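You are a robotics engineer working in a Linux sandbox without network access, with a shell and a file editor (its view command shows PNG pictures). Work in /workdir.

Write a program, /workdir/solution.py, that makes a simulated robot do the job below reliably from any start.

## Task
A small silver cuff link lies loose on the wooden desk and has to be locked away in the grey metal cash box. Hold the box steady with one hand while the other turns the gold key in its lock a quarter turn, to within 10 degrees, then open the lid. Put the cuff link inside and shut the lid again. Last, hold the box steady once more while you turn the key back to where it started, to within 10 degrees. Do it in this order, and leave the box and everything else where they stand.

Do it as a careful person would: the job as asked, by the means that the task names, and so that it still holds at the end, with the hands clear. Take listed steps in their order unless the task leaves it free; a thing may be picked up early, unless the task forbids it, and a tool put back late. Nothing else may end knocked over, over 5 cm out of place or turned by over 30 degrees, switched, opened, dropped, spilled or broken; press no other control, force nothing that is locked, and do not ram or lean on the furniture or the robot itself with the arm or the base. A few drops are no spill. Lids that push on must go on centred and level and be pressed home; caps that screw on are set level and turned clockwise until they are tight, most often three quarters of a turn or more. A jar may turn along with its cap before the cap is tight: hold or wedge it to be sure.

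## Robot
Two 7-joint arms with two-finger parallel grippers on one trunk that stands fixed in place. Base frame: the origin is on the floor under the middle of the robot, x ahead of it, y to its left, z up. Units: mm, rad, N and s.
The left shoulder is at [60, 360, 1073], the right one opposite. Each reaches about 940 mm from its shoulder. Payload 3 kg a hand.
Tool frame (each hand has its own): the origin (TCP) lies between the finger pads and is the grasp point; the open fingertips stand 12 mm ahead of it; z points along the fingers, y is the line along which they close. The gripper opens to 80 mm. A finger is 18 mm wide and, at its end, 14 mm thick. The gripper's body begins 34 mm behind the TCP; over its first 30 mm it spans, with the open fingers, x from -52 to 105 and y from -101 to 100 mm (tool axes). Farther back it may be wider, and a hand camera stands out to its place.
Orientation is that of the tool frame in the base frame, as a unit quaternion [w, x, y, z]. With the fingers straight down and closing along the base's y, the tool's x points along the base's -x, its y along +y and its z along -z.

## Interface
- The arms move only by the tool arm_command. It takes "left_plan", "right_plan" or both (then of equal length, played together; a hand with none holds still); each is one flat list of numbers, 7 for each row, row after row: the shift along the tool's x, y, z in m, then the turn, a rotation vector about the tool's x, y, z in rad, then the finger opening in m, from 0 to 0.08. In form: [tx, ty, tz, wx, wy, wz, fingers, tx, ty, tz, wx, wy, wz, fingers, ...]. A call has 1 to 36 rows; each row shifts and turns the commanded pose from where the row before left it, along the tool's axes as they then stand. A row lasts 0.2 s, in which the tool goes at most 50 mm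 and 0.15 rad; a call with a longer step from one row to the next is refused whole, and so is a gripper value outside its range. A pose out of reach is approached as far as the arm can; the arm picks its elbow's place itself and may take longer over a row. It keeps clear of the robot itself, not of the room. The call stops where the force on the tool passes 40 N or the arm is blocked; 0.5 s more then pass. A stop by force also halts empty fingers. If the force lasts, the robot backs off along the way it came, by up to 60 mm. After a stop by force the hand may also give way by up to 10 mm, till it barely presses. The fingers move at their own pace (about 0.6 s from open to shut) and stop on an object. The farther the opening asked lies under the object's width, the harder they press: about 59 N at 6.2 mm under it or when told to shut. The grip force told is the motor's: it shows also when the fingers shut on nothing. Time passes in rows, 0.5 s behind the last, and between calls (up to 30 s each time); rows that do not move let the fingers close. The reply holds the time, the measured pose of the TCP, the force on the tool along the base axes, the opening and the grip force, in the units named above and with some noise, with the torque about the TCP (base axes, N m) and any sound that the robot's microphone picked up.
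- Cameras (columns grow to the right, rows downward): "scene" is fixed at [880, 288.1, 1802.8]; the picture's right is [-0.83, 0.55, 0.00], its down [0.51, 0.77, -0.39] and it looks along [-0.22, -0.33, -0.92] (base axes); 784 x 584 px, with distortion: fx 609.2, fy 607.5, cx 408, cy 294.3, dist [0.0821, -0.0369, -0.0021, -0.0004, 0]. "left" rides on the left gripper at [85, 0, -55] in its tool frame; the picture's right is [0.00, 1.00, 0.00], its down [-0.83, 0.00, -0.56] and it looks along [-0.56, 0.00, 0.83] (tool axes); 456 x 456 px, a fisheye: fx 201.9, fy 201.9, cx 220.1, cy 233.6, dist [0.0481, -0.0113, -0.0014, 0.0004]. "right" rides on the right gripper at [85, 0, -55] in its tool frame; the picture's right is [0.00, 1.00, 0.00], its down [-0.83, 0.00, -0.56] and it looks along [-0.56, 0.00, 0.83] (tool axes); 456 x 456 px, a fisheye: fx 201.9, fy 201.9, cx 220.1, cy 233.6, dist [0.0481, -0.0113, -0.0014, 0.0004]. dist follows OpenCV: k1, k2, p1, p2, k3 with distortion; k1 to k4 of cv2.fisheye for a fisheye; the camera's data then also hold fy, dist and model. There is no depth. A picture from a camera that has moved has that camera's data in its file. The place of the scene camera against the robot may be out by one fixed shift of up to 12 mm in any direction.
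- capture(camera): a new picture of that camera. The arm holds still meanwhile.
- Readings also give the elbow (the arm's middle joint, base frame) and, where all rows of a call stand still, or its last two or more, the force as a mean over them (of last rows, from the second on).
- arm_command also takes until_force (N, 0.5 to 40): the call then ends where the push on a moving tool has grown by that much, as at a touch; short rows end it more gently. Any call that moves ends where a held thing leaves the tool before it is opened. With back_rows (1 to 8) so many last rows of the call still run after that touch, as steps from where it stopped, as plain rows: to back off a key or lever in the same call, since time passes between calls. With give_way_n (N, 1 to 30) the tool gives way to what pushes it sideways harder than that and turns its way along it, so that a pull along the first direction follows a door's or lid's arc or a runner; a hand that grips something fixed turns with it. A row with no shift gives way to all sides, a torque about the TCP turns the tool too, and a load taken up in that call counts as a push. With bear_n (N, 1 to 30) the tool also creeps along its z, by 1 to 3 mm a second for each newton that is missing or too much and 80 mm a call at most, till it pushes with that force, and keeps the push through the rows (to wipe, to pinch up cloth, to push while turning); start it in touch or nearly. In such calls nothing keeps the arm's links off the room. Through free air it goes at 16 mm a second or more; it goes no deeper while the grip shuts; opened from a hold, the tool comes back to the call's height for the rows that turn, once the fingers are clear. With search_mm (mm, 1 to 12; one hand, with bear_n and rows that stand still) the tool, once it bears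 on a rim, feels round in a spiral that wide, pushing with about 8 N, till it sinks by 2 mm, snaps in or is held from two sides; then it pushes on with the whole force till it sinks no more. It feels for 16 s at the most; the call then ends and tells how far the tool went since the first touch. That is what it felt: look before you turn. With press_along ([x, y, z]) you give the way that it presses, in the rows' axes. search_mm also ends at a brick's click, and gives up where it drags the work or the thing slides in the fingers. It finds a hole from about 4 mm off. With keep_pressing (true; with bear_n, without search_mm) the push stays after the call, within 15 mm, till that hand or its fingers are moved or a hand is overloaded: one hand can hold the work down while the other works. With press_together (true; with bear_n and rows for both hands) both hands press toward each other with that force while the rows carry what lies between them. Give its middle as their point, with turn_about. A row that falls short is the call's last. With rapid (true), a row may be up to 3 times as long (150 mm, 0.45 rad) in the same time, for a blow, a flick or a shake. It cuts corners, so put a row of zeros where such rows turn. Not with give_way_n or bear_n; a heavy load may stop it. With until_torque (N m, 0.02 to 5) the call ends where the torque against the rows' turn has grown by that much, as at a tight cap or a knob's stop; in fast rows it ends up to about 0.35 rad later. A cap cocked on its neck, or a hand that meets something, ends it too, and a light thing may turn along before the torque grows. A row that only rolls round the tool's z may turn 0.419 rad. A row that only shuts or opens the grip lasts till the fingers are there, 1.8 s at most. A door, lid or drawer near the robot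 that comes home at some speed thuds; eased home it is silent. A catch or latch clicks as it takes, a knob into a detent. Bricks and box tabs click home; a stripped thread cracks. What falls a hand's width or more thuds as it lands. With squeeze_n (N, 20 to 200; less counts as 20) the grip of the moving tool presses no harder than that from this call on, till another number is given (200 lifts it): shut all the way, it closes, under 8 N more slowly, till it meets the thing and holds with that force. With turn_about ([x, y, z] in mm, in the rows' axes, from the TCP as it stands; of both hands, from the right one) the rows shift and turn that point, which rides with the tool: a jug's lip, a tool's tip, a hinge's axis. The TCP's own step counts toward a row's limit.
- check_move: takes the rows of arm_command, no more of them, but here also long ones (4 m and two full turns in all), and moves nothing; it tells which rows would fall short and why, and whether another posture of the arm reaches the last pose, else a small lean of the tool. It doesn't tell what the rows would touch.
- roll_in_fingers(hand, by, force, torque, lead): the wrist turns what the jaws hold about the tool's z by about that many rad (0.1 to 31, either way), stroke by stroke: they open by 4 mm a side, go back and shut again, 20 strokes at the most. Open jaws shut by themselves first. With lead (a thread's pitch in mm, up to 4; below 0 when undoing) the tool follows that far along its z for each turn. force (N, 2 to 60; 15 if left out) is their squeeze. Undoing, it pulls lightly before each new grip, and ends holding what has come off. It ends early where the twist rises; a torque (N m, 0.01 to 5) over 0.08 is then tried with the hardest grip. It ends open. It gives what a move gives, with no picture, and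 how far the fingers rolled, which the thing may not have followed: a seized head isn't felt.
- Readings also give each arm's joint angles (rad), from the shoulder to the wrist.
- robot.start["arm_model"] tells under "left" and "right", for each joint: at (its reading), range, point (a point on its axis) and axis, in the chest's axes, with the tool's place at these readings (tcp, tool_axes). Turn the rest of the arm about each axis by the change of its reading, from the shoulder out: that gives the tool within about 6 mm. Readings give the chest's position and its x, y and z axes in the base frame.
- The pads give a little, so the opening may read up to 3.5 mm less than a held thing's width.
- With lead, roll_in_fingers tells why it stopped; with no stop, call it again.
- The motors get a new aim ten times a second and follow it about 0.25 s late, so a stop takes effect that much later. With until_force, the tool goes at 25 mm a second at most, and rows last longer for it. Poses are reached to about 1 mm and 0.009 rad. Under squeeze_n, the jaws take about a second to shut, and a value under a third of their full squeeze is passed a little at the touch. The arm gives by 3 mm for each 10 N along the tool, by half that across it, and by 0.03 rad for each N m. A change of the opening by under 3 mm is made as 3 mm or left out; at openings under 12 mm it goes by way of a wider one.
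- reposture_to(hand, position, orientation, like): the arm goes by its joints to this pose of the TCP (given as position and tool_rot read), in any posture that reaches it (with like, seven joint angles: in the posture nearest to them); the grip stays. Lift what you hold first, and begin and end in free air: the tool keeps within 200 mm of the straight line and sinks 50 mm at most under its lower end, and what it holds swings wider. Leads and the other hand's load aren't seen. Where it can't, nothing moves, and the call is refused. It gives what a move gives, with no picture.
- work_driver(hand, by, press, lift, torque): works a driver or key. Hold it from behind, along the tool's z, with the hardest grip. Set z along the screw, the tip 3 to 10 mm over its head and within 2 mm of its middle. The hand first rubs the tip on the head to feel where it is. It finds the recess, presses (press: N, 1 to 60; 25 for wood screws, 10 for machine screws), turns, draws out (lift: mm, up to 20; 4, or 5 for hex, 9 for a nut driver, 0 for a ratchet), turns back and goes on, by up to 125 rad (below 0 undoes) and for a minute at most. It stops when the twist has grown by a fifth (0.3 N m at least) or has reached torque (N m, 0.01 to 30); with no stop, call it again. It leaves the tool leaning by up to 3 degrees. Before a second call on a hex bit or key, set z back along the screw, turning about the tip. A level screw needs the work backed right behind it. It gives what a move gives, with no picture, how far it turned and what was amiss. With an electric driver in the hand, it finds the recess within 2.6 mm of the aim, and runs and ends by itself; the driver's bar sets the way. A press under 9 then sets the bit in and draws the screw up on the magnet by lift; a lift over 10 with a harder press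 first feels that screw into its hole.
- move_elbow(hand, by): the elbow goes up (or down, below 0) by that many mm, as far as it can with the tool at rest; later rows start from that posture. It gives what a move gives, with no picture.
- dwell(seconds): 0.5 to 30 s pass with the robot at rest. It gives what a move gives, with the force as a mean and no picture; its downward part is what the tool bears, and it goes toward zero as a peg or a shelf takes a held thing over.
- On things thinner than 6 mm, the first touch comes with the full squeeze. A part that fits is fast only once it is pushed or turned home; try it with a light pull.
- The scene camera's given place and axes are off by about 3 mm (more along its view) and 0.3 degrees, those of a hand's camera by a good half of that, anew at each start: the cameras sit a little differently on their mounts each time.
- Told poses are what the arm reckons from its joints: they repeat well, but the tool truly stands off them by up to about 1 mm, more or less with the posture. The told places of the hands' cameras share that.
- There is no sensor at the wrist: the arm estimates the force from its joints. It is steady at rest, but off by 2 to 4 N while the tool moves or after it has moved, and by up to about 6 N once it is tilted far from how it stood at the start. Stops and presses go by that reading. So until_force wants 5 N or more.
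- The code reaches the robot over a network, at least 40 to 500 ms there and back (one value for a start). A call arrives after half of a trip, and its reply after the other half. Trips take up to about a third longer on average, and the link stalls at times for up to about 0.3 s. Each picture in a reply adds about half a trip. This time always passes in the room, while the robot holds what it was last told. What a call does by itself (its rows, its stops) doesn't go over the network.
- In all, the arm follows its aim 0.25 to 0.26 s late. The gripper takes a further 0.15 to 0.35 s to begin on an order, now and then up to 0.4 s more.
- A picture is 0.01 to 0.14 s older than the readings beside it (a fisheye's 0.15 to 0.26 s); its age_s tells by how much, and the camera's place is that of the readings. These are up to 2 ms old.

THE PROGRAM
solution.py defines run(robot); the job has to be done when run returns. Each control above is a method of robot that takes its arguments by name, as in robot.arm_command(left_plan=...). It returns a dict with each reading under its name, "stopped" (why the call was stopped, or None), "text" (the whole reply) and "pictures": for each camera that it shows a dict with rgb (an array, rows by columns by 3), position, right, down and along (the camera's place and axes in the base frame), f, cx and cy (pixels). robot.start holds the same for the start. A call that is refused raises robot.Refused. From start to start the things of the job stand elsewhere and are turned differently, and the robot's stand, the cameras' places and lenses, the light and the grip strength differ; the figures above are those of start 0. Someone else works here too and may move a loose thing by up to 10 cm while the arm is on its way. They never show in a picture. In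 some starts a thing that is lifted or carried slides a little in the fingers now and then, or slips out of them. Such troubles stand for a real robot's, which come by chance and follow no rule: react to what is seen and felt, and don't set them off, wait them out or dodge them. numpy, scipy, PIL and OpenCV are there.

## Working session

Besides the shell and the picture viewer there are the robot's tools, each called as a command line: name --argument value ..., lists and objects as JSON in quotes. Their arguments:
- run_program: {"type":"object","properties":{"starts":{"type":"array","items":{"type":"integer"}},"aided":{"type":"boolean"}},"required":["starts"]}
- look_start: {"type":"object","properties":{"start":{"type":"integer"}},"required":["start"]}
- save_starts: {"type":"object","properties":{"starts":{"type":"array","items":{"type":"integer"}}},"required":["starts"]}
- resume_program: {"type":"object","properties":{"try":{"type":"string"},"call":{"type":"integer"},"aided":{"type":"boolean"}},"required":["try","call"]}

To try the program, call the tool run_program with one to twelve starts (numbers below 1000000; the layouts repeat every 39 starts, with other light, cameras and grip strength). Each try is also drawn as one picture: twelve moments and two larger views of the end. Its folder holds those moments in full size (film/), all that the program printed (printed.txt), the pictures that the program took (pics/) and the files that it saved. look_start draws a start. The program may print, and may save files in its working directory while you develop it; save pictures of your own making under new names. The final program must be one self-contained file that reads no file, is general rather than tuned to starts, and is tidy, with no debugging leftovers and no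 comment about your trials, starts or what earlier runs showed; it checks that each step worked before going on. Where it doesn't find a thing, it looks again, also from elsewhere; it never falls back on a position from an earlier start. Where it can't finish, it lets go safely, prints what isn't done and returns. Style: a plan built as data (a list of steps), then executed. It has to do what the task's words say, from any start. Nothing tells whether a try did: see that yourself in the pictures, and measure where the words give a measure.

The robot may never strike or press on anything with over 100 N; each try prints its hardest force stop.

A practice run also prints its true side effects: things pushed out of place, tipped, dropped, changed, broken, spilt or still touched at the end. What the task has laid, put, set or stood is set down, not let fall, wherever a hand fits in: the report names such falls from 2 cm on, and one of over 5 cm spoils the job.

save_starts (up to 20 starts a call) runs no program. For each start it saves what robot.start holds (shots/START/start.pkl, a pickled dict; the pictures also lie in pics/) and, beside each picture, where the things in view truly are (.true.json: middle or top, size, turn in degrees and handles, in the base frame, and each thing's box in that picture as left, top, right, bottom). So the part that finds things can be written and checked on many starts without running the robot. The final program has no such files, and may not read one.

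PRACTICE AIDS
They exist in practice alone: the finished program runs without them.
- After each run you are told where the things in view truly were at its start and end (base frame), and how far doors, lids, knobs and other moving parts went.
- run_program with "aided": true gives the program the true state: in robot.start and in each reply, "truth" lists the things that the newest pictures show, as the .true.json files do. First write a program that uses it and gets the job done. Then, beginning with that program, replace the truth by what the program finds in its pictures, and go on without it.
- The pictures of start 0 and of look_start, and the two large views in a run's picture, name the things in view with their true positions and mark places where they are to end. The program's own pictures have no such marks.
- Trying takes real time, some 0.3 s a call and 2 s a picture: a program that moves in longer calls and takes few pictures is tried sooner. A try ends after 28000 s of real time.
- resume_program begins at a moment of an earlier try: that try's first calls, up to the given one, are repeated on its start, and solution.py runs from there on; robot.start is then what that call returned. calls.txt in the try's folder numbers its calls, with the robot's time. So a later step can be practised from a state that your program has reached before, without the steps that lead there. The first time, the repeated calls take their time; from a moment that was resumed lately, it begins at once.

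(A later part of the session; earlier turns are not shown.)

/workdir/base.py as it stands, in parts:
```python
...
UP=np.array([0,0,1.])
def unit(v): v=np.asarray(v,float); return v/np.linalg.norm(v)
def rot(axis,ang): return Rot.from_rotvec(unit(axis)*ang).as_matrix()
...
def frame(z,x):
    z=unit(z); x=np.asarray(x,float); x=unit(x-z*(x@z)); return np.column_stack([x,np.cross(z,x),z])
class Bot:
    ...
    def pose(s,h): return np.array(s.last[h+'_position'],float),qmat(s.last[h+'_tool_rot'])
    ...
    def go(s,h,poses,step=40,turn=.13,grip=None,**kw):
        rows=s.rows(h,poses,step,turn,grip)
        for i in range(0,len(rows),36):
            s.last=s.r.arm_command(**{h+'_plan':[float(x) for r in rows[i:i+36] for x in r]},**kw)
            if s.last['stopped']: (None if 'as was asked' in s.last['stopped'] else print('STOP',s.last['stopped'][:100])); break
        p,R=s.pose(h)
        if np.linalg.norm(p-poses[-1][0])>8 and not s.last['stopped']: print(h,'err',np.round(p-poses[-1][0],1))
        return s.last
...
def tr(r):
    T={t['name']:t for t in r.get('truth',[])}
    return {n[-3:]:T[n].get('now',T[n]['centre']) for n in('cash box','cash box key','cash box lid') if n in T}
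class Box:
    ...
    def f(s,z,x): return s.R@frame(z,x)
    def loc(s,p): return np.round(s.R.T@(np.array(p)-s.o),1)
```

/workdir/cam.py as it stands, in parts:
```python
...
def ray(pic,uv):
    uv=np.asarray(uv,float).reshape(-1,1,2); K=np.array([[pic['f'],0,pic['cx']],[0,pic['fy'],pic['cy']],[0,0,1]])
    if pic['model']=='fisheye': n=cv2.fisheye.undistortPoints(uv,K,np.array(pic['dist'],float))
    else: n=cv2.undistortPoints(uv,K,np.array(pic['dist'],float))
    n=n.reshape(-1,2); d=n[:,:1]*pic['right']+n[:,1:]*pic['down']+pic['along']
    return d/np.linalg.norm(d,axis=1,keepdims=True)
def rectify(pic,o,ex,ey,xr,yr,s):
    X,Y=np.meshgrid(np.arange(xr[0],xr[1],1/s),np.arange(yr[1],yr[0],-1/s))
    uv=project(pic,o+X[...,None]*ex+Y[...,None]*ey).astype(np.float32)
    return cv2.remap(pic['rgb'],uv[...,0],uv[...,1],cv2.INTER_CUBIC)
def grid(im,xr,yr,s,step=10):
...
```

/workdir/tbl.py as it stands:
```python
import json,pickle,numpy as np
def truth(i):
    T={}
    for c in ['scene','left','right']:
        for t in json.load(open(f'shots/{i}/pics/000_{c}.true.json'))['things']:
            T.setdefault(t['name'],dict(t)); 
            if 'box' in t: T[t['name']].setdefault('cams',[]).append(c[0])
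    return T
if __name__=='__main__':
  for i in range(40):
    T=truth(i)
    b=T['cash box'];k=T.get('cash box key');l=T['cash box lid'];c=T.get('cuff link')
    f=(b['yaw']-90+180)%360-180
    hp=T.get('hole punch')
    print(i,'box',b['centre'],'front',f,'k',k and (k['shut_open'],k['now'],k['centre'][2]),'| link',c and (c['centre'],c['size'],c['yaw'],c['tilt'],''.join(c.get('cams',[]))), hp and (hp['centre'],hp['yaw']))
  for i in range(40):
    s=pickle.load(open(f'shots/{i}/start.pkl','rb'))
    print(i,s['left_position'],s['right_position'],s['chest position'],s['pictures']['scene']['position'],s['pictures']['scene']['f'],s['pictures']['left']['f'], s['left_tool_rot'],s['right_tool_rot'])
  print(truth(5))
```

run_program --starts '[12]' --aided true

```text
start 12: the program ran to its end; ended at 145 s after 48 calls; force stops 0; side effects: none; picture: runs/008_start12/film.png
truly, at the start (base frame, mm): cash box middle [841.0, 75.0, 786.0], turned -4.0 degrees; cash box key middle [835.0, -22.0, 793.0], turned to 0.0 degrees (shut 0.0, open 90.0); cash box lid middle [841.0, 73.0, 836.0], turned to -0.0 degrees (shut 0.0, open 105.0); cuff link middle [624.0, 204.0, 768.0], turned 157.0 degrees; hole punch lever middle [685.0, -230.0, 818.0], turned to -0.0 degrees (shut 0.0, open 16.0); hole punch middle [695.0, -230.0, 779.0], turned -90.0 degrees
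truly, at the end (base frame, mm): cash box middle [841.0, 75.0, 786.0], turned -4.0 degrees; cash box key middle [835.0, -22.0, 793.0], turned to 0.0 degrees (shut 0.0, open 90.0); cash box lid middle [841.0, 73.0, 836.0], turned to -0.0 degrees (shut 0.0, open 105.0); cuff link middle [624.0, 204.0, 768.0], turned 157.0 degrees; gift receipt card middle [760.0, 250.0, 760.0], turned -93.0 degrees; hole punch lever middle [685.0, -230.0, 818.0], turned to -0.0 degrees (shut 0.0, open 16.0); ink pad middle [920.0, 270.0, 767.0], turned -90.0 degrees; invoice card middle [760.0, 395.0, 760.0], turned -86.0 degrees; slides drawer middle [1112.0, 68.0, 991.0], slid to 0.0 (shut 0.0, open 150.0); hole punch middle [695.0, -230.0, 779.0], turned -90.0 degrees; thread drawer middle [1112.0, 203.0, 991.0], slid to 0.0 (shut 0.0, open 150.0); donated stamp middle [920.0, 370.0, 800.0], turned -90.0 degrees; blocks drawer middle [1112.0, 68.0, 896.0], slid to 0.0 (shut 0.0, open 150.0)
truly, parts that move: cash box key turns from 0 (shut) to 90 (open) degrees: 0 at the start, 0 to 0 on the way, 0 at the end; cash box lid turns from 0 (shut) to 105 (open) degrees: -0 at the start, -0 to -0 on the way, -0 at the end; hole punch lever turns from 0 (shut) to 16 (open) degrees: -0 at the start, -0 to -0 on the way, -0 at the end; adding machine plus key slides from 0 (shut) to 4 (open) mm: -0 at the start, -0 to -0 on the way, -0 at the end; adding machine minus key slides from 0 (shut) to 4 (open) mm: -0 at the start, -0 to -0 on the way, -0 at the end; adding machine times key slides from 0 (shut) to 4 (open) mm: -0 at the start, -0 to -0 on the way, -0 at the end; adding machine clear key slides from 0 (shut) to 4 (open) mm: -0 at the start, -0 to -0 on the way, -0 at the end;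 adding machine three key slides from 0 (shut) to 4 (open) mm: -0 at the start, -0 to -0 on the way, -0 at the end
.768] support 44.6 model 43.8 F 2.2 
90 55 [ 0.004 -0.814  0.581] support 57.3 model 62.6 F 3.3 
left err [-0.2  1.2 66.7]
left err [ 0.9  2.7 64.9]
90 70 [ 0.004 -0.928  0.373] support 136.2 model 81.1 F 3.5 [-1.487, 1.728, 1.36, 2.042, -2.862, 0.609, -0.368]
135 30 [-0.35  -0.347  0.87 ] support 33.2 model 32.3 F 2.2 
135 50 [-0.541 -0.541  0.643] support 42.4 model 42.0 F 2.0 
left err [ 0.5  2.  39.7]
left err [ 1.1  0.8 29.2]
135 65 [-0.623 -0.623  0.473] support 78.5 model 57.5 F 2.9 [-1.319, 1.602, 1.258, 2.03, -2.862, 0.712, -0.951]
180 20 [-0.343  0.002  0.939] support 14.9 model 14.5 F 2.9 
180 40 [-0.64  -0.002  0.769] support 15.5 model 15.1 F 2.3 
180 58 [-0.846  0.001  0.534] support 20.4 model 21.6 F 1.0 
left err [ 4.6  1.5 29.7]
left err [ 4.7  1.3 53.3]
180 72 [-0.89   0.     0.455] support 77.8 model 27.2 F 2.0 [-1.461, 1.721, 1.278, 2.011, -2.864, 0.627, -1.911]
T cash box [841.0, 75.0, 786.0] [250.0, 168.0, 53.0] -4.0 [760.0, 813.0]
T cuff link [624.0, 204.0, 768.0] [19.0, 19.0, 17.0] 157.0 [760.0, 777.0]
T gift receipt card [760.0, 250.0, 760.0] [125.0, 90.0, 1.0] -93.0 [760.0, 761.0]
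T ink pad [920.0, 270.0, 767.0] [110.0, 75.0, 14.0] -90.0 [760.0, 774.0]
T invoice card [760.0, 395.0, 760.0] [125.0, 90.0, 1.0] -86.0 [760.0, 761.0]
T hole punch [695.0, -230.0, 779.0] [115.0, 105.0, 38.0] -90.0 [760.0, 798.0]
T donated stamp [920.0, 370.0, 800.0] [60.0, 30.0, 80.0] -90.0 [760.0, 840.0]
T cash box [841.0, 75.0, 786.0] [250.0, 168.0, 53.0] -4.0 [760.0, 813.0]
T cuff link [624.0, 204.0, 768.0] [19.0, 19.0, 17.0] 157.0 [760.0, 777.0]
T gift receipt card [760.0, 250.0, 760.0] [125.0, 90.0, 1.0] -93.0 [760.0, 761.0]
T ink pad [920.0, 270.0, 767.0] [110.0, 75.0, 14.0] -90.0 [760.0, 774.0]
T invoice card [760.0, 395.0, 760.0] [125.0, 90.0, 1.0] -86.0 [760.0, 761.0]
T hole punch [695.0, -230.0, 779.0] [115.0, 105.0, 38.0] -90.0 [760.0, 798.0]
T donated stamp [920.0, 370.0, 800.0] [60.0, 30.0, 80.0] -90.0 [760.0, 840.0]
T cash box [841.0, 75.0, 786.0] [250.0, 168.0, 53.0] -4.0 [760.0, 813.0]
T cuff link [624.0, 204.0, 768.0] [19.0, 19.0, 17.0] 157.0 [760.0, 777.0]
T gift receipt card [760.0, 250.0, 760.0] [125.0, 90.0, 1.0] -93.0 [760.0, 761.0]
T ink pad [920.0, 270.0, 767.0] [110.0, 75.0, 14.0] -90.0 [760.0, 774.0]
T invoice card [760.0, 395.0, 760.0] [125.0, 90.0, 1.0] -86.0 [760.0, 761.0]
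T hole punch [695.0, -230.0, 779.0] [115.0, 105.0, 38.0] -90.0 [760.0, 798.0]
T donated stamp [920.0, 370.0, 800.0] [60.0, 30.0, 80.0] -90.0 [760.0, 840.0]
```

```bash
cd /workdir; grep -v "^T " runs/008_start12/printed.txt | cut -c1-140 | head -24
```

```text
0 0 [-0.002  0.     1.   ] support 12.1 model 12.0 F 1.5 
0 10 [ 0.177 -0.002  0.984] support 13.8 model 13.5 F 2.0 
0 22 [0.369 0.001 0.929] support 14.6 model 14.5 F 1.6 
0 40 [0.638 0.002 0.77 ] support 22.9 model 32.3 F 4.3 [-0.278, 0.887, 0.211, 1.883, 0.106, -0.3, -0.319]
left err [-0.7  0.7 60.3]
left err [ 1.5  1.7 59.7]
0 55 [0.809 0.006 0.588] support 107.9 model 58.6 F 3.6 [-0.412, 0.773, 0.328, 2.046, -0.014, -0.571, -0.269]
45 15 [ 0.183 -0.181  0.966] support 23.3 model 23.0 F 2.8 
45 30 [ 0.354 -0.357  0.864] support 33.0 model 32.8 F 1.4 
45 50 [ 0.54  -0.543  0.643] support 42.6 model 42.1 F 3.2 
90 5 [ 0.004 -0.083  0.997] support 16.9 model 16.5 F 0.7 
90 15 [-0.003 -0.258  0.966] support 26.2 model 25.5 F 2.8 
90 30 [-0.001 -0.501  0.865] support 38.0 model 37.5 F 1.7 
90 40 [ 0.    -0.641  0.768] support 44.6 model 43.8 F 2.2 
90 55 [ 0.004 -0.814  0.581] support 57.3 model 62.6 F 3.3 
left err [-0.2  1.2 66.7]
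left err [ 0.9  2.7 64.9]
90 70 [ 0.004 -0.928  0.373] support 136.2 model 81.1 F 3.5 [-1.487, 1.728, 1.36, 2.042, -2.862, 0.609, -0.368]
135 30 [-0.35  -0.347  0.87 ] support 33.2 model 32.3 F 2.2 
135 50 [-0.541 -0.541  0.643] support 42.4 model 42.0 F 2.0 
left err [ 0.5  2.  39.7]
left err [ 1.1  0.8 29.2]
135 65 [-0.623 -0.623  0.473] support 78.5 model 57.5 F 2.9 [-1.319, 1.602, 1.258, 2.03, -2.862, 0.712, -0.951]
180 20 [-0.343  0.002  0.939] support 14.9 model 14.5 F 2.9 
```

```bash
cd /workdir
cat > proto.py <<'E'
def run(robot):
    b=Bot(robot); B=Box(robot.start['truth'])
    def show(h,r,tag=''):
        print(tag,B.loc(r[h+'_position']),'F',np.round(B.R.T@r[h+'_contact_force'],1),'w',r[h+'_grip_width'],*list(tr(r).values()),*[l for l in r['text'].split('\n') if 'ound' in l])
    H='right'
    R=B.f([.3,0,-1],[-1,0,0]) if 0 else B.f([0,0,-1],[1,0,0])
    R=B.f([.15,-.35,-1],[0,1,0])
    b.go(H,[(B.p(10,90,150),R)],grip=0)
    b.go(H,[(B.p(10,90,104),R)],step=10)
    r=b.go(H,[(B.p(10,90,80),R)],step=5,until_force=6)
    to=np.array([60,-360,0.])-B.p(10,90,0); to[2]=0
    b.last=r=robot.arm_command(right_plan=[0,0,0,0,0,0,0]*6,bear_n=24,keep_pressing=True,press_along=list(R.T@unit(-UP+.3*unit(to)))); show(H,r,'press')
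    h='left'; be=np.radians(10); ph=np.radians(-25)
    Q=rot([-1,0,0],ph)@frame([-np.sin(be),0,-np.cos(be)],[1,0,0]); R=B.R@Q
    sy=np.sign(Q[1,1]); side=np.sign(ph)*sy
    edges={n:np.array([0,side*47+sy*d*7,12.1]) for n,d in(('L',1),('T',-1))}
    def where(e,s,th,push,gap=0,rho=8.5):
        th=np.radians(th); bb=np.array([0,np.sin(th),np.cos(th)]); n=np.array([0,np.cos(th),-np.sin(th)])*push
        E=Q@edges[e]; other=Q@edges['T' if e=='L' else 'L']-E; sd=-Q[:,2]
        lift=0
        for d in(other,sd):
            if d@bb*s>1e-3 and d@n>0: lift=max(lift,(11-rho)*(d@n)/(d@bb*s))
        return B.p(*(np.array([100.5,0,33])+bb*s*rho-n*(1.5+lift+gap)-E))
    def stroke(e,s,t0,t1,push):
        p=where(e,s,t0,push,6); p0,_=b.pose(h)
        top=max(p0[2],p[2])+18
        b.go(h,[(np.r_[p0[:2],top],R),(np.r_[p[:2],top],R),(p,R)],step=8)
        b.go(h,[(where(e,s,t0,push,1.5),R)],step=3)
        for th in np.linspace(t0,t1,int(abs(t1-t0)/12)+2)[1:]:
            q=where(e,s,th,push)
            r=b.go(h,[(q,R)],step=2)
            print(f'{e}{s} th{th:.0f}','err',np.round(B.R.T@(b.pose(h)[0]-q),1),'F',np.round(B.R.T@r[h+'_contact_force'],1),'H',np.round(B.R.T@r[H+'_contact_force'],1),*list(tr(r).values())[:2])
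        r=b.go(h,[(where(e,s,t1,push,9),R)],step=3); r=b.go(h,[(where(e,s,t1,push,9),R)],step=3);show(h,r,'off')
    b.go(h,[(where('L',1,0,1,6)+B.R@[40,0,80],R)],grip=80)
    b.go(h,[(where('L',1,0,1,6)+B.R@[0,0,10],R)],step=10)
    stroke('L',1,0,50,1); stroke('T',1,45,100,1)
    b.go(h,[(b.pose(h)[0]+B.R@[20,0,30],R),(np.array([500,300,1050.]),frame(-UP,[-1,0,0]))])
    p,R=b.pose(H); b.go(H,[(p+UP*50,R)])
    def lid(a,back=0): 
        A=rot([0,-1,0],np.radians(a)); hinge=np.array([-88,0,54.])
        return B.p(*(hinge+A@(np.array([0,0,85+12.+back])-hinge))),B.R@A@frame(-UP,[0,1,0])
    b.go(H,[lid(0,40)],grip=30); b.go(H,[lid(0)],step=10); r=b.go(H,[lid(0)],grip=0); show(H,r,'grip')
    for a in (2,4,8,15,25):
        r=b.go(H,[lid(a)],step=3,turn=.04); show(H,r,f'a{a}')
    r=b.go(H,[lid(25)],grip=30); show(H,r,'open')
    r=b.go(H,[lid(25,40)],step=10); show(H,r,'off')
    r=robot.dwell(seconds=2); show(H,r,'dw')
E
cat base.py proto.py > solution.py
```

```text
(no output)
```

run_program --starts '[32]' --aided true

```text
start 32: the program ran to its end; ended at 61 s after 37 calls; force stops 3, the hardest at 44 N; side effects: none; picture: runs/009_start32/film.png
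truly, at the start (base frame, mm): cash box middle [664.0, 6.0, 787.0], turned -61.0 degrees; cash box key middle [579.0, -41.0, 793.0], turned to 0.0 degrees (shut 0.0, open 90.0); cash box lid middle [662.0, 5.0, 837.0], turned to -0.0 degrees (shut 0.0, open 105.0); cuff link middle [638.0, 443.0, 768.0], turned 63.0 degrees; hole punch lever middle [635.0, -280.0, 818.0], turned to -0.0 degrees (shut 0.0, open 16.0); gift receipt card middle [710.0, 200.0, 760.0], turned -93.0 degrees; invoice card middle [710.0, 345.0, 760.0], turned -86.0 degrees
truly, at the end (base frame, mm): cash box middle [665.0, -1.0, 787.0], turned -61.0 degrees; cash box key middle [579.0, -48.0, 793.0], turned to 1.1 degrees (shut 0.0, open 90.0); cash box lid middle [663.0, -2.0, 836.0], turned to -0.0 degrees (shut 0.0, open 105.0); cuff link middle [638.0, 443.0, 768.0], turned 63.0 degrees; gift receipt card middle [710.0, 200.0, 760.0], turned -93.0 degrees; ink pad middle [870.0, 220.0, 767.0], turned -90.0 degrees; hole punch lever middle [635.0, -280.0, 818.0], turned to -0.0 degrees (shut 0.0, open 16.0); hole punch middle [645.0, -280.0, 779.0], turned -90.0 degrees; invoice card middle [710.0, 345.0, 760.0], turned -86.0 degrees; donated stamp middle [870.0, 320.0, 800.0], turned -90.0 degrees; top drawer middle [718.0, -130.0, 538.0], slid to 0.0 (shut 0.0, open 315.0); blocks drawer middle [1062.0, 18.0, 896.0], slid to 0.0 (shut 0.0, open 150.0); stamps drawer middle [1062.0, 18.0, 801.0], slid to 0.0 (shut 0.0, open 150.0); slides drawer middle [1062.0, 18.0, 991.0], slid to 0.0 (shut 0.0, open 150.0); old cards drawer middle [1061.0, 153.0, 896.0], slid to 0.0 (shut 0.0, open 150.0); spare drawer middle [1061.0, 153.0, 801.0], slid to 0.0 (shut 0.0, open 150.0)
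truly, parts that move: cash box key turns from 0 (shut) to 90 (open) degrees: 0 at the start, 0 to 1.1 on the way, 1.1 at the end; cash box lid turns from 0 (shut) to 105 (open) degrees: -0 at the start, -0 to 1 on the way, -0 at the end; hole punch lever turns from 0 (shut) to 16 (open) degrees: -0 at the start, -0 to -0 on the way, -0 at the end; top drawer slides from 0 (shut) to 315 (open) mm: 0 at the start, 0 to 0 on the way, 0 at the end; blocks drawer slides from 0 (shut) to 150 (open) mm: 0 at the start, 0 to 0 on the way, 0 at the end; slides drawer slides from 0 (shut) to 150 (open) mm: 0 at the start, 0 to 0 on the way, 0 at the end; stamps drawer slides from 0 (shut) to 150 (open) mm: 0 at the start, 0 to 0 on the way, 0 at the end; old cards drawer slides from 0 (shut) to 150 (open) mm: 0 at the start, 0 to 0 on the way, 0 at the end
press [10.5 90.3 97.6] F [-3.  -0.9 24.6] w 0.0 [664.0, 6.0, 787.0] 0.0 -0.0
STOP stopped in row 7 (left hand): the force on the tool passed its limit at 40 N (the readings are from 
L1 th10 err [-0.7 -1.5  4.3] F [  0.5 -16.6  18. ] H [ 1.7  4.2 -1.4] [664.0, 6.0, 787.0] 0.0
L1 th20 err [-0.7 -1.3  4.3] F [  0.2 -24.   23.9] H [ 1.2  7.5 -2.2] [664.0, 6.0, 787.0] 0.2
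STOP stopped in row 3 (left hand): the force on the tool passed its limit at 44 N (the readings are from 
L1 th30 err [-0.6 -3.   4.6] F [-0.8  0.7  3.6] H [0.8 3.9 2.5] [665.0, 6.0, 787.0] 0.2
L1 th40 err [-1.  -1.6  4.8] F [ -0.4 -14.1  13. ] H [-1.1  3.7  0.5] [665.0, 6.0, 787.0] 0.9
L1 th50 err [-0.9 -1.4  5.6] F [  1.  -21.3  22.6] H [-3.   3.4 -1.4] [665.0, 5.0, 787.0] 1.1
left err [ -2.1  -1.6 -10.7]
off [105.2  31.3  63.5] F [-0.3 -2.1  0. ] w 80.0 [665.0, 5.0, 787.0] 1.1 -0.0
T1 th56 err [ 0.6 -0.9  6.2] F [  3.4 -19.7  25.9] H [ 1.8  8.8 -0.9] [665.0, 5.0, 787.0] 1.1
STOP stopped in row 4 (left hand): the force on the tool passed its limit at 43 N (the readings are from 
T1 th67 err [-0.4 -1.3  4.8] F [-1.5  0.8 -0.1] H [-1.3 -0.7  2. ] [665.0, 5.0, 787.0] 1.1
T1 th78 err [ 1.4 -0.8  6.8] F [ 1.5 -6.6  8.9] H [0.2 0.4 0.9] [665.0, 5.0, 787.0] 1.1
T1 th89 err [0.8 0.2 4. ] F [  4.1 -10.9  18. ] H [0.8 2.2 0.7] [665.0, 5.0, 787.0] 1.1
T1 th100 err [ 1.1 -0.1  3.9] F [  7.4 -13.1  22.8] H [ 0.1  2.3 -0.1] [665.0, 5.0, 787.0] 1.1
off [102.9  54.1  73. ] F [  7.  -16.5  14. ] w 80.0 [665.0, 5.0, 787.0] 1.1 -0.0
left err [  8.  -14.8  17.7]
grip [ 0.1 -1.1 97.2] F [-2.8 -0.6 -1.5] w 7.6 [664.0, 5.0, 787.0] 1.1 -0.0
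a2 [-1.  -0.4 97.9] F [ 0.3 -1.2 -4.8] w 7.8 [665.0, 5.0, 787.0] 1.1 0.5
a4 [ -3.5   1.7 101. ] F [  0.6   1.3 -11.4] w 7.8 [666.0, 3.0, 789.0] 1.1 1.0
a8 [ -7.1  -0.6 112.8] F [  0.6  -0.1 -13.9] w 7.8 [665.0, 4.0, 801.0] 1.1 1.0
a15 [-14.3  -0.5 119. ] F [ -0.7   0.3 -13.9] w 7.8 [665.0, 4.0, 808.0] 1.1 1.0
a25 [-20.6   0.9 125.2] F [  0.   -0.1 -13.4] w 7.6 [667.0, 4.0, 816.0] 1.1 1.0
right err [-6.7 -4.2 -4. ]
open [-18.5   0.4 126.2] F [-1.2  0.1 -2.3] w 29.6 [665.0, -1.0, 787.0] 1.1 -0.0
right err [-21.1 -12.2 -38.8]
off [-19.    0.4 127.6] F [-0.4  0.6 -2.3] w 29.6 [665.0, -1.0, 787.0] 1.1 -0.0
dw [-18.7   0.4 127.1] F [-0.1  0.4 -1.8] w 29.6 [665.0, -1.0, 787.0] 1.1 -0.0
```

```bash
cd /workdir; cat > proto.py <<'E'
def run(robot):
    b=Bot(robot); B=Box(robot.start['truth'])
    def show(h,r,tag=''):
        print(tag,B.loc(r[h+'_position']),'F',np.round(B.R.T@r[h+'_contact_force'],1),'T',np.round(B.R.T@r[h+'_ft_torque'],2),'w',r[h+'_grip_width'],*list(tr(r).values())[1:],*[l for l in r['text'].split('\n') if 'ound' in l])
    h='right'
    def at(ph,X=103):
        return B.p(X,0,33),B.R@rot([-1,0,0],np.radians(ph))@frame([-1,0,0],UP)
    p,R=at(0,160); q=Rot.from_matrix(R).as_quat()
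    b.go(h,[(np.array([470,-60,1000.]),frame(-UP,[-1,0,0]))],grip=20)
    b.last=robot.reposture_to(hand=h,position=list(p),orientation=[q[3],*q[:3]]); print(b.last['text'][:60],b.last[h+'_joint angles'])
    b.go(h,[at(0,120)],step=10);r=b.go(h,[at(0)],step=5); r=b.go(h,[at(0)],grip=0); r=b.go(h,[at(0)]); show(h,r)
    out=[]
    for d in [6]*15+[3,-6,-6,-6,-6,6,6,6,6]:
        r=b.last=robot.arm_command(right_plan=[0,0,0,0,0,np.radians(d)/3,0]*3)
        out.append(f"{tr(r)['key']:.0f}:{(B.R.T@r[h+'_ft_torque'])[0]:.2f}"+('S' if 'ound' in r['text'] else ''))
    print(*out); show(h,r)
    r=b.go(h,[b.pose(h)],grip=20); b.go(h,[at(90,170)],step=10)
    if robot.start['left_position'][0]!=478.1: return
    H='left'
    def lid(a,back=0): 
        A=rot([0,-1,0],np.radians(a)); hinge=np.array([-88,0,54.])
        return B.p(*(hinge+A@(np.array([0,0,85+12.+back])-hinge))),B.R@A@frame(-UP,[0,-1,0])
    b.go(h,[(b.pose(h)[0]+[0,-300,100],b.pose(h)[1])])
    b.go(H,[lid(0,60)],grip=30); b.go(H,[lid(0)],step=10); r=b.go(H,[lid(0)],grip=0); show(H,r,'grip')
    for a in (2,4,8,15,25):
        r=b.go(H,[lid(a)],step=3,turn=.04); show(H,r,f'a{a}')
    r=b.go(H,[lid(25)],grip=30); show(H,r,'open')
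    r=robot.dwell(seconds=2); show(H,r,'dw')
E
cat base.py proto.py > solution.py
```

```text
(no output)
```

run_program --starts '[4,43,82]' --aided true

```text
start 4: the program ran to its end; ended at 60 s after 43 calls; force stops 0; side effects: none; picture: runs/010_start4/film.png
truly, at the start (base frame, mm): cash box middle [707.0, 129.0, 787.0], turned -81.0 degrees; cash box key middle [611.0, 114.0, 793.0], turned to 0.0 degrees (shut 0.0, open 90.0); cash box lid middle [705.0, 129.0, 837.0], turned to -0.0 degrees (shut 0.0, open 105.0); cuff link middle [625.0, 313.0, 768.0], turned -122.0 degrees; hole punch lever middle [685.0, -280.0, 818.0], turned to -0.0 degrees (shut 0.0, open 16.0); hole punch middle [695.0, -280.0, 779.0], turned -90.0 degrees
truly, at the end (base frame, mm): cash box middle [707.0, 129.0, 787.0], turned -81.0 degrees; cash box key middle [611.0, 113.0, 793.0], turned to 90.0 degrees (shut 0.0, open 90.0); cash box lid middle [704.0, 128.0, 837.0], turned to -0.0 degrees (shut 0.0, open 105.0); cuff link middle [625.0, 313.0, 768.0], turned -122.0 degrees; gift receipt card middle [760.0, 200.0, 760.0], turned -93.0 degrees; hole punch lever middle [685.0, -280.0, 818.0], turned to -0.0 degrees (shut 0.0, open 16.0); hole punch middle [695.0, -280.0, 779.0], turned -90.0 degrees; ink pad middle [920.0, 220.0, 767.0], turned -90.0 degrees; invoice card middle [760.0, 345.0, 760.0], turned -86.0 degrees; donated stamp middle [920.0, 320.0, 800.0], turned -90.0 degrees; paid stamp middle [920.0, 405.0, 800.0], turned -90.0 degrees; thread spool middle [1080.0, 118.0, 986.0], turned -98.0 degrees; old cards drawer middle [1112.0, 153.0, 896.0], slid to 0.0 (shut 0.0, open 150.0); sale ticket card middle [760.0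, 490.0, 760.0], turned -91.0 degrees; spare drawer middle [1112.0, 153.0, 801.0], slid to 0.0 (shut 0.0, open 150.0); thread drawer middle [1112.0, 153.0, 991.0], slid to 0.0 (shut 0.0, open 150.0)
truly, parts that move: cash box key turns from 0 (shut) to 90 (open) degrees: 0 at the start, 0 to 90 on the way, 90 at the end; cash box lid turns from 0 (shut) to 105 (open) degrees: -0 at the start, -0 to 26.2 on the way, -0 at the end; hole punch lever turns from 0 (shut) to 16 (open) degrees: -0 at the start, -0 to -0 on the way, -0 at the end; top drawer slides from 0 (shut) to 315 (open) mm: 0 at the start, 0 to 0 on the way, 0 at the end; old cards drawer slides from 0 (shut) to 150 (open) mm: 0 at the start, 0 to 0 on the way, 0 at the end; thread drawer slides from 0 (shut) to 150 (open) mm: 0 at the start, 0 to 0 on the way, 0 at the end; blocks drawer slides from 0 (shut) to 150 (open) mm: 0 at the start, 0 to 0 on the way, 0 at the end; spare drawer slides from 0 (shut) to 150 (open) mm: 0 at the start, 0 to 0 on the way, 0 at the end
t: 4.8
left_position: [478.1, 318.3, 1168.4]
left_tool_rot:  [1.646, 1.112, -0.73, 1.871, -1.939, 0.876, 0.003]
 [103.3  -0.5  32.7] F [ 3.8 -0.2  1. ] T [-0.12 -0.55  0.49] w 2.3 0.0 -0.0
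5:0.08 11:0.04 17:0.16 23:0.10 29:-0.01 35:0.05 41:0.23 47:0.21 53:0.21 59:0.09 65:0.04 71:0.15 77:0.14 83:0.06 90:0.16 90:0.79 87:-0.24 81:-0.36 75:-0.17 70:-0.04 74:0.14 80:0.16 86:0.01 90:0.81
 [102.7   0.   33.6] F [ 1.1 -2.1  2. ] T [ 0.81 -0.37  0.08] w 2.5 90.0 -0.0
grip [ 0.1  0.1 96.3] F [-0.3  0.9 -0.1] T [ 0.06 -0.16  0.02] w 7.7 90.0 -0.0
a2 [-1.2 -0.3 98.6] F [-0.6  0.8 -3.2] T [ 0.21 -0.01  0.06] w 7.7 90.0 1.5
a4 [ -3.6   0.4 102.4] F [ 1.4  0.7 -3.8] T [ 0.1  -0.04  0.02] w 7.7 90.0 4.1
a8 [ -6.8  -0.3 109.5] F [-1.1 -0.7 -7.9] T [-0.03  0.07  0.05] w 7.7 90.0 8.9
a15 [-1.350e+01 -1.000e-01  1.182e+02] F [ 0.   0.7 -2.7] T [-0.03  0.27  0.08] w 7.7 90.0 15.6
a25 [-26.9   0.3 130.4] F [-0.2 -2.9 -3.9] T [-0.01 -0.01  0.1 ] w 7.7 90.0 26.2
open [-26.7   0.3 131.5] F [-1.5 -0.7  0. ] T [ 0.06 -0.2   0.13] w 29.7 90.0 -0.0
dw [-26.6   0.3 131.3] F [-1.4 -0.6  0. ] T [ 0.06 -0.19  0.13] w 29.7 90.0 -0.0

start 43: the program ran to its end; ended at 43 s after 32 calls; force stops 0; side effects: none; picture: runs/010_start43/film.png
truly, at the start (base frame, mm): cash box middle [707.0, 129.0, 787.0], turned -81.0 degrees; cash box key middle [611.0, 114.0, 793.0], turned to 0.0 degrees (shut 0.0, open 90.0); cash box lid middle [705.0, 129.0, 837.0], turned to -0.0 degrees (shut 0.0, open 105.0); cuff link middle [625.0, 313.0, 768.0], turned -122.0 degrees; hole punch lever middle [685.0, -280.0, 818.0], turned to -0.0 degrees (shut 0.0, open 16.0)
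truly, at the end (base frame, mm): cash box middle [708.0, 130.0, 787.0], turned -82.0 degrees; cash box key middle [611.0, 116.0, 793.0], turned to 90.0 degrees (shut 0.0, open 90.0); cash box lid middle [705.0, 130.0, 837.0], turned to -0.0 degrees (shut 0.0, open 105.0); cuff link middle [625.0, 313.0, 768.0], turned -122.0 degrees; gift receipt card middle [761.0, 200.0, 760.0], turned -93.0 degrees; invoice card middle [760.0, 345.0, 760.0], turned -86.0 degrees; ink pad middle [920.0, 220.0, 767.0], turned -90.0 degrees; hole punch lever middle [685.0, -280.0, 818.0], turned to -0.0 degrees (shut 0.0, open 16.0); top drawer middle [768.0, -130.0, 538.0], slid to 0.0 (shut 0.0, open 315.0); hole punch middle [695.0, -280.0, 779.0], turned -90.0 degrees; donated stamp middle [920.0, 320.0, 800.0], turned -90.0 degrees; sale ticket card middle [760.0, 490.0, 760.0], turned -91.0 degrees
truly, parts that move: cash box key turns from 0 (shut) to 90 (open) degrees: 0 at the start, 0 to 90 on the way, 90 at the end; cash box lid turns from 0 (shut) to 105 (open) degrees: -0 at the start, -0 to -0 on the way, -0 at the end; hole punch lever turns from 0 (shut) to 16 (open) degrees: -0 at the start, -0 to -0 on the way, -0 at the end; top drawer slides from 0 (shut) to 315 (open) mm: 0 at the start, 0 to 0 on the way, 0 at the end
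t: 5.4
left_position: [535.4, 359.3, 1211.8]
left_tool_rot:  [1.646, 1.112, -0.731, 1.871, -1.941, 0.878, 0.002]
 [103.9  -0.4  33.4] F [1.4 0.4 1.9] T [ 0.06 -0.21  0.63] w 2.4 0.2 -0.0
6:0.11 12:0.01 18:0.14 24:0.10 30:0.14 36:0.08 42:0.11 48:-0.05 53:0.20 60:0.21 66:0.06 72:0.04 77:0.15 84:0.25 89:0.19 90:1.04 87:0.23 81:0.01 75:-0.00 69:-0.05 74:0.12 80:0.06 86:0.30 90:1.15
 [102.3   0.2  33.5] F [-1.6  1.3 -0.3] T [1.15 0.1  0.32] w 2.4 90.0 -0.0

start 82: the program ran to its end; ended at 45 s after 32 calls; force stops 0; side effects: none; picture: runs/010_start82/film.png
truly, at the start (base frame, mm): cash box middle [707.0, 130.0, 787.0], turned -81.0 degrees; cash box key middle [611.0, 114.0, 793.0], turned to 0.0 degrees (shut 0.0, open 90.0); cash box lid middle [705.0, 129.0, 837.0], turned to -0.0 degrees (shut 0.0, open 105.0); cuff link middle [625.0, 313.0, 768.0], turned -122.0 degrees; hole punch lever middle [685.0, -280.0, 818.0], turned to -0.0 degrees (shut 0.0, open 16.0)
truly, at the end (base frame, mm): cash box middle [706.0, 130.0, 787.0], turned -82.0 degrees; cash box key middle [610.0, 116.0, 793.0], turned to 90.0 degrees (shut 0.0, open 90.0); cash box lid middle [704.0, 130.0, 837.0], turned to -0.0 degrees (shut 0.0, open 105.0); cuff link middle [625.0, 313.0, 768.0], turned -122.0 degrees; gift receipt card middle [760.0, 200.0, 760.0], turned -93.0 degrees; invoice card middle [760.0, 345.0, 760.0], turned -86.0 degrees; ink pad middle [920.0, 220.0, 767.0], turned -90.0 degrees; hole punch lever middle [685.0, -280.0, 818.0], turned to -0.0 degrees (shut 0.0, open 16.0); top drawer middle [768.0, -130.0, 538.0], slid to 0.0 (shut 0.0, open 315.0); hole punch middle [695.0, -280.0, 779.0], turned -90.0 degrees; donated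 stamp middle [920.0, 320.0, 800.0], turned -90.0 degrees; sale ticket card middle [760.0, 490.0, 760.0], turned -91.0 degrees
truly, parts that move: cash box key turns from 0 (shut) to 90 (open) degrees: 0 at the start, 0 to 90 on the way, 90 at the end; cash box lid turns from 0 (shut) to 105 (open) degrees: -0 at the start, -0 to -0 on the way, -0 at the end; hole punch lever turns from 0 (shut) to 16 (open) degrees: -0 at the start, -0 to -0 on the way, -0 at the end; top drawer slides from 0 (shut) to 315 (open) mm: 0 at the start, 0 to 0 on the way, 0 at the end
t: 5.5
left_position: [412.0, 356.5, 1169.3]
left_tool_rot:  [1.644, 1.112, -0.728, 1.868, -1.932, 0.881, -0.005]
 [102.7   0.3  33. ] F [-3.  -0.6 -2. ] T [0.03 0.29 0.37] w 2.2 0.1 -0.0
6:0.20 12:0.29 18:0.16 24:0.14 29:0.27 35:0.20 41:0.19 47:0.12 53:0.29 59:0.18 65:0.19 71:0.20 77:0.34 83:0.35 89:0.22 90:0.93 88:-0.19 81:-0.15 76:-0.08 69:-0.17 74:0.16 80:0.24 86:0.37 90:0.89
 [1.032e+02 1.000e-01 3.330e+01] F [ 0.7 -1.2 -1.1] T [0.89 0.37 0.06] w 2.6 90.0 -0.0
```

```bash
cd /workdir
cat > m3.py <<'E'
import pickle,numpy as np
from cam import *
from tbl import truth
def tri(obs):
    A=np.zeros((3,3));b=np.zeros(3);L=[]
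    for i,uv in obs:
        p=pickle.load(open(f'shots/{i}/start.pkl','rb'))['pictures']['scene']; off=np.array(truth(i)['hole punch']['centre'])-[695,-280,779]
        d=ray(p,[uv])[0]; o=p['position']-off; M=np.eye(3)-np.outer(d,d); A+=M;b+=M@o;L.append((M,o,p))
    X=np.linalg.solve(A,b); return np.round(X),[round(np.linalg.norm(M@(X-o))) for M,o,p in L],[round((X-o)@p['along']/p['f'],2) for M,o,p in L]
print('cap',tri([(14,(175,423)),(9,(726,187)),(7,(64,87))]))
print('rim',tri([(14,(211,402)),(9,(675,232)),(7,(130,105))]))
import cv2
ims=[]
for i in (7,9,14):
    p=pickle.load(open(f'shots/{i}/start.pkl','rb'))['pictures']; off=np.array(truth(i)['hole punch']['centre'])-[695,-280,779]
    if i!=9: ims.append(grid(rectify(p['scene'],off+[0,0,760.],np.array([0,-1.,0]),np.array([1.,0,0]),(-550,450),(550,1250),.65),(-550,450),(550,1250),.65,50))
A=np.hstack(ims)
S=pickle.load(open('runs/008_start12/shots.pkl','rb'))
B=np.hstack([cv2.resize(S[k]['pic']['rgb'][:,:,::-1],(650,650)) for k in (1,2)])
cv2.imwrite('v/a.jpg',np.vstack([A[:,:1300],B]))
E
python3 m3.py
```

```text
cap (array([ 911., -276., 1176.]), [6, 7, 11], [np.float64(1.07), np.float64(0.93), np.float64(1.32)])
rim (array([ 872., -266., 1110.]), [2, 4, 3], [np.float64(1.19), np.float64(1.02), np.float64(1.44)])
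```

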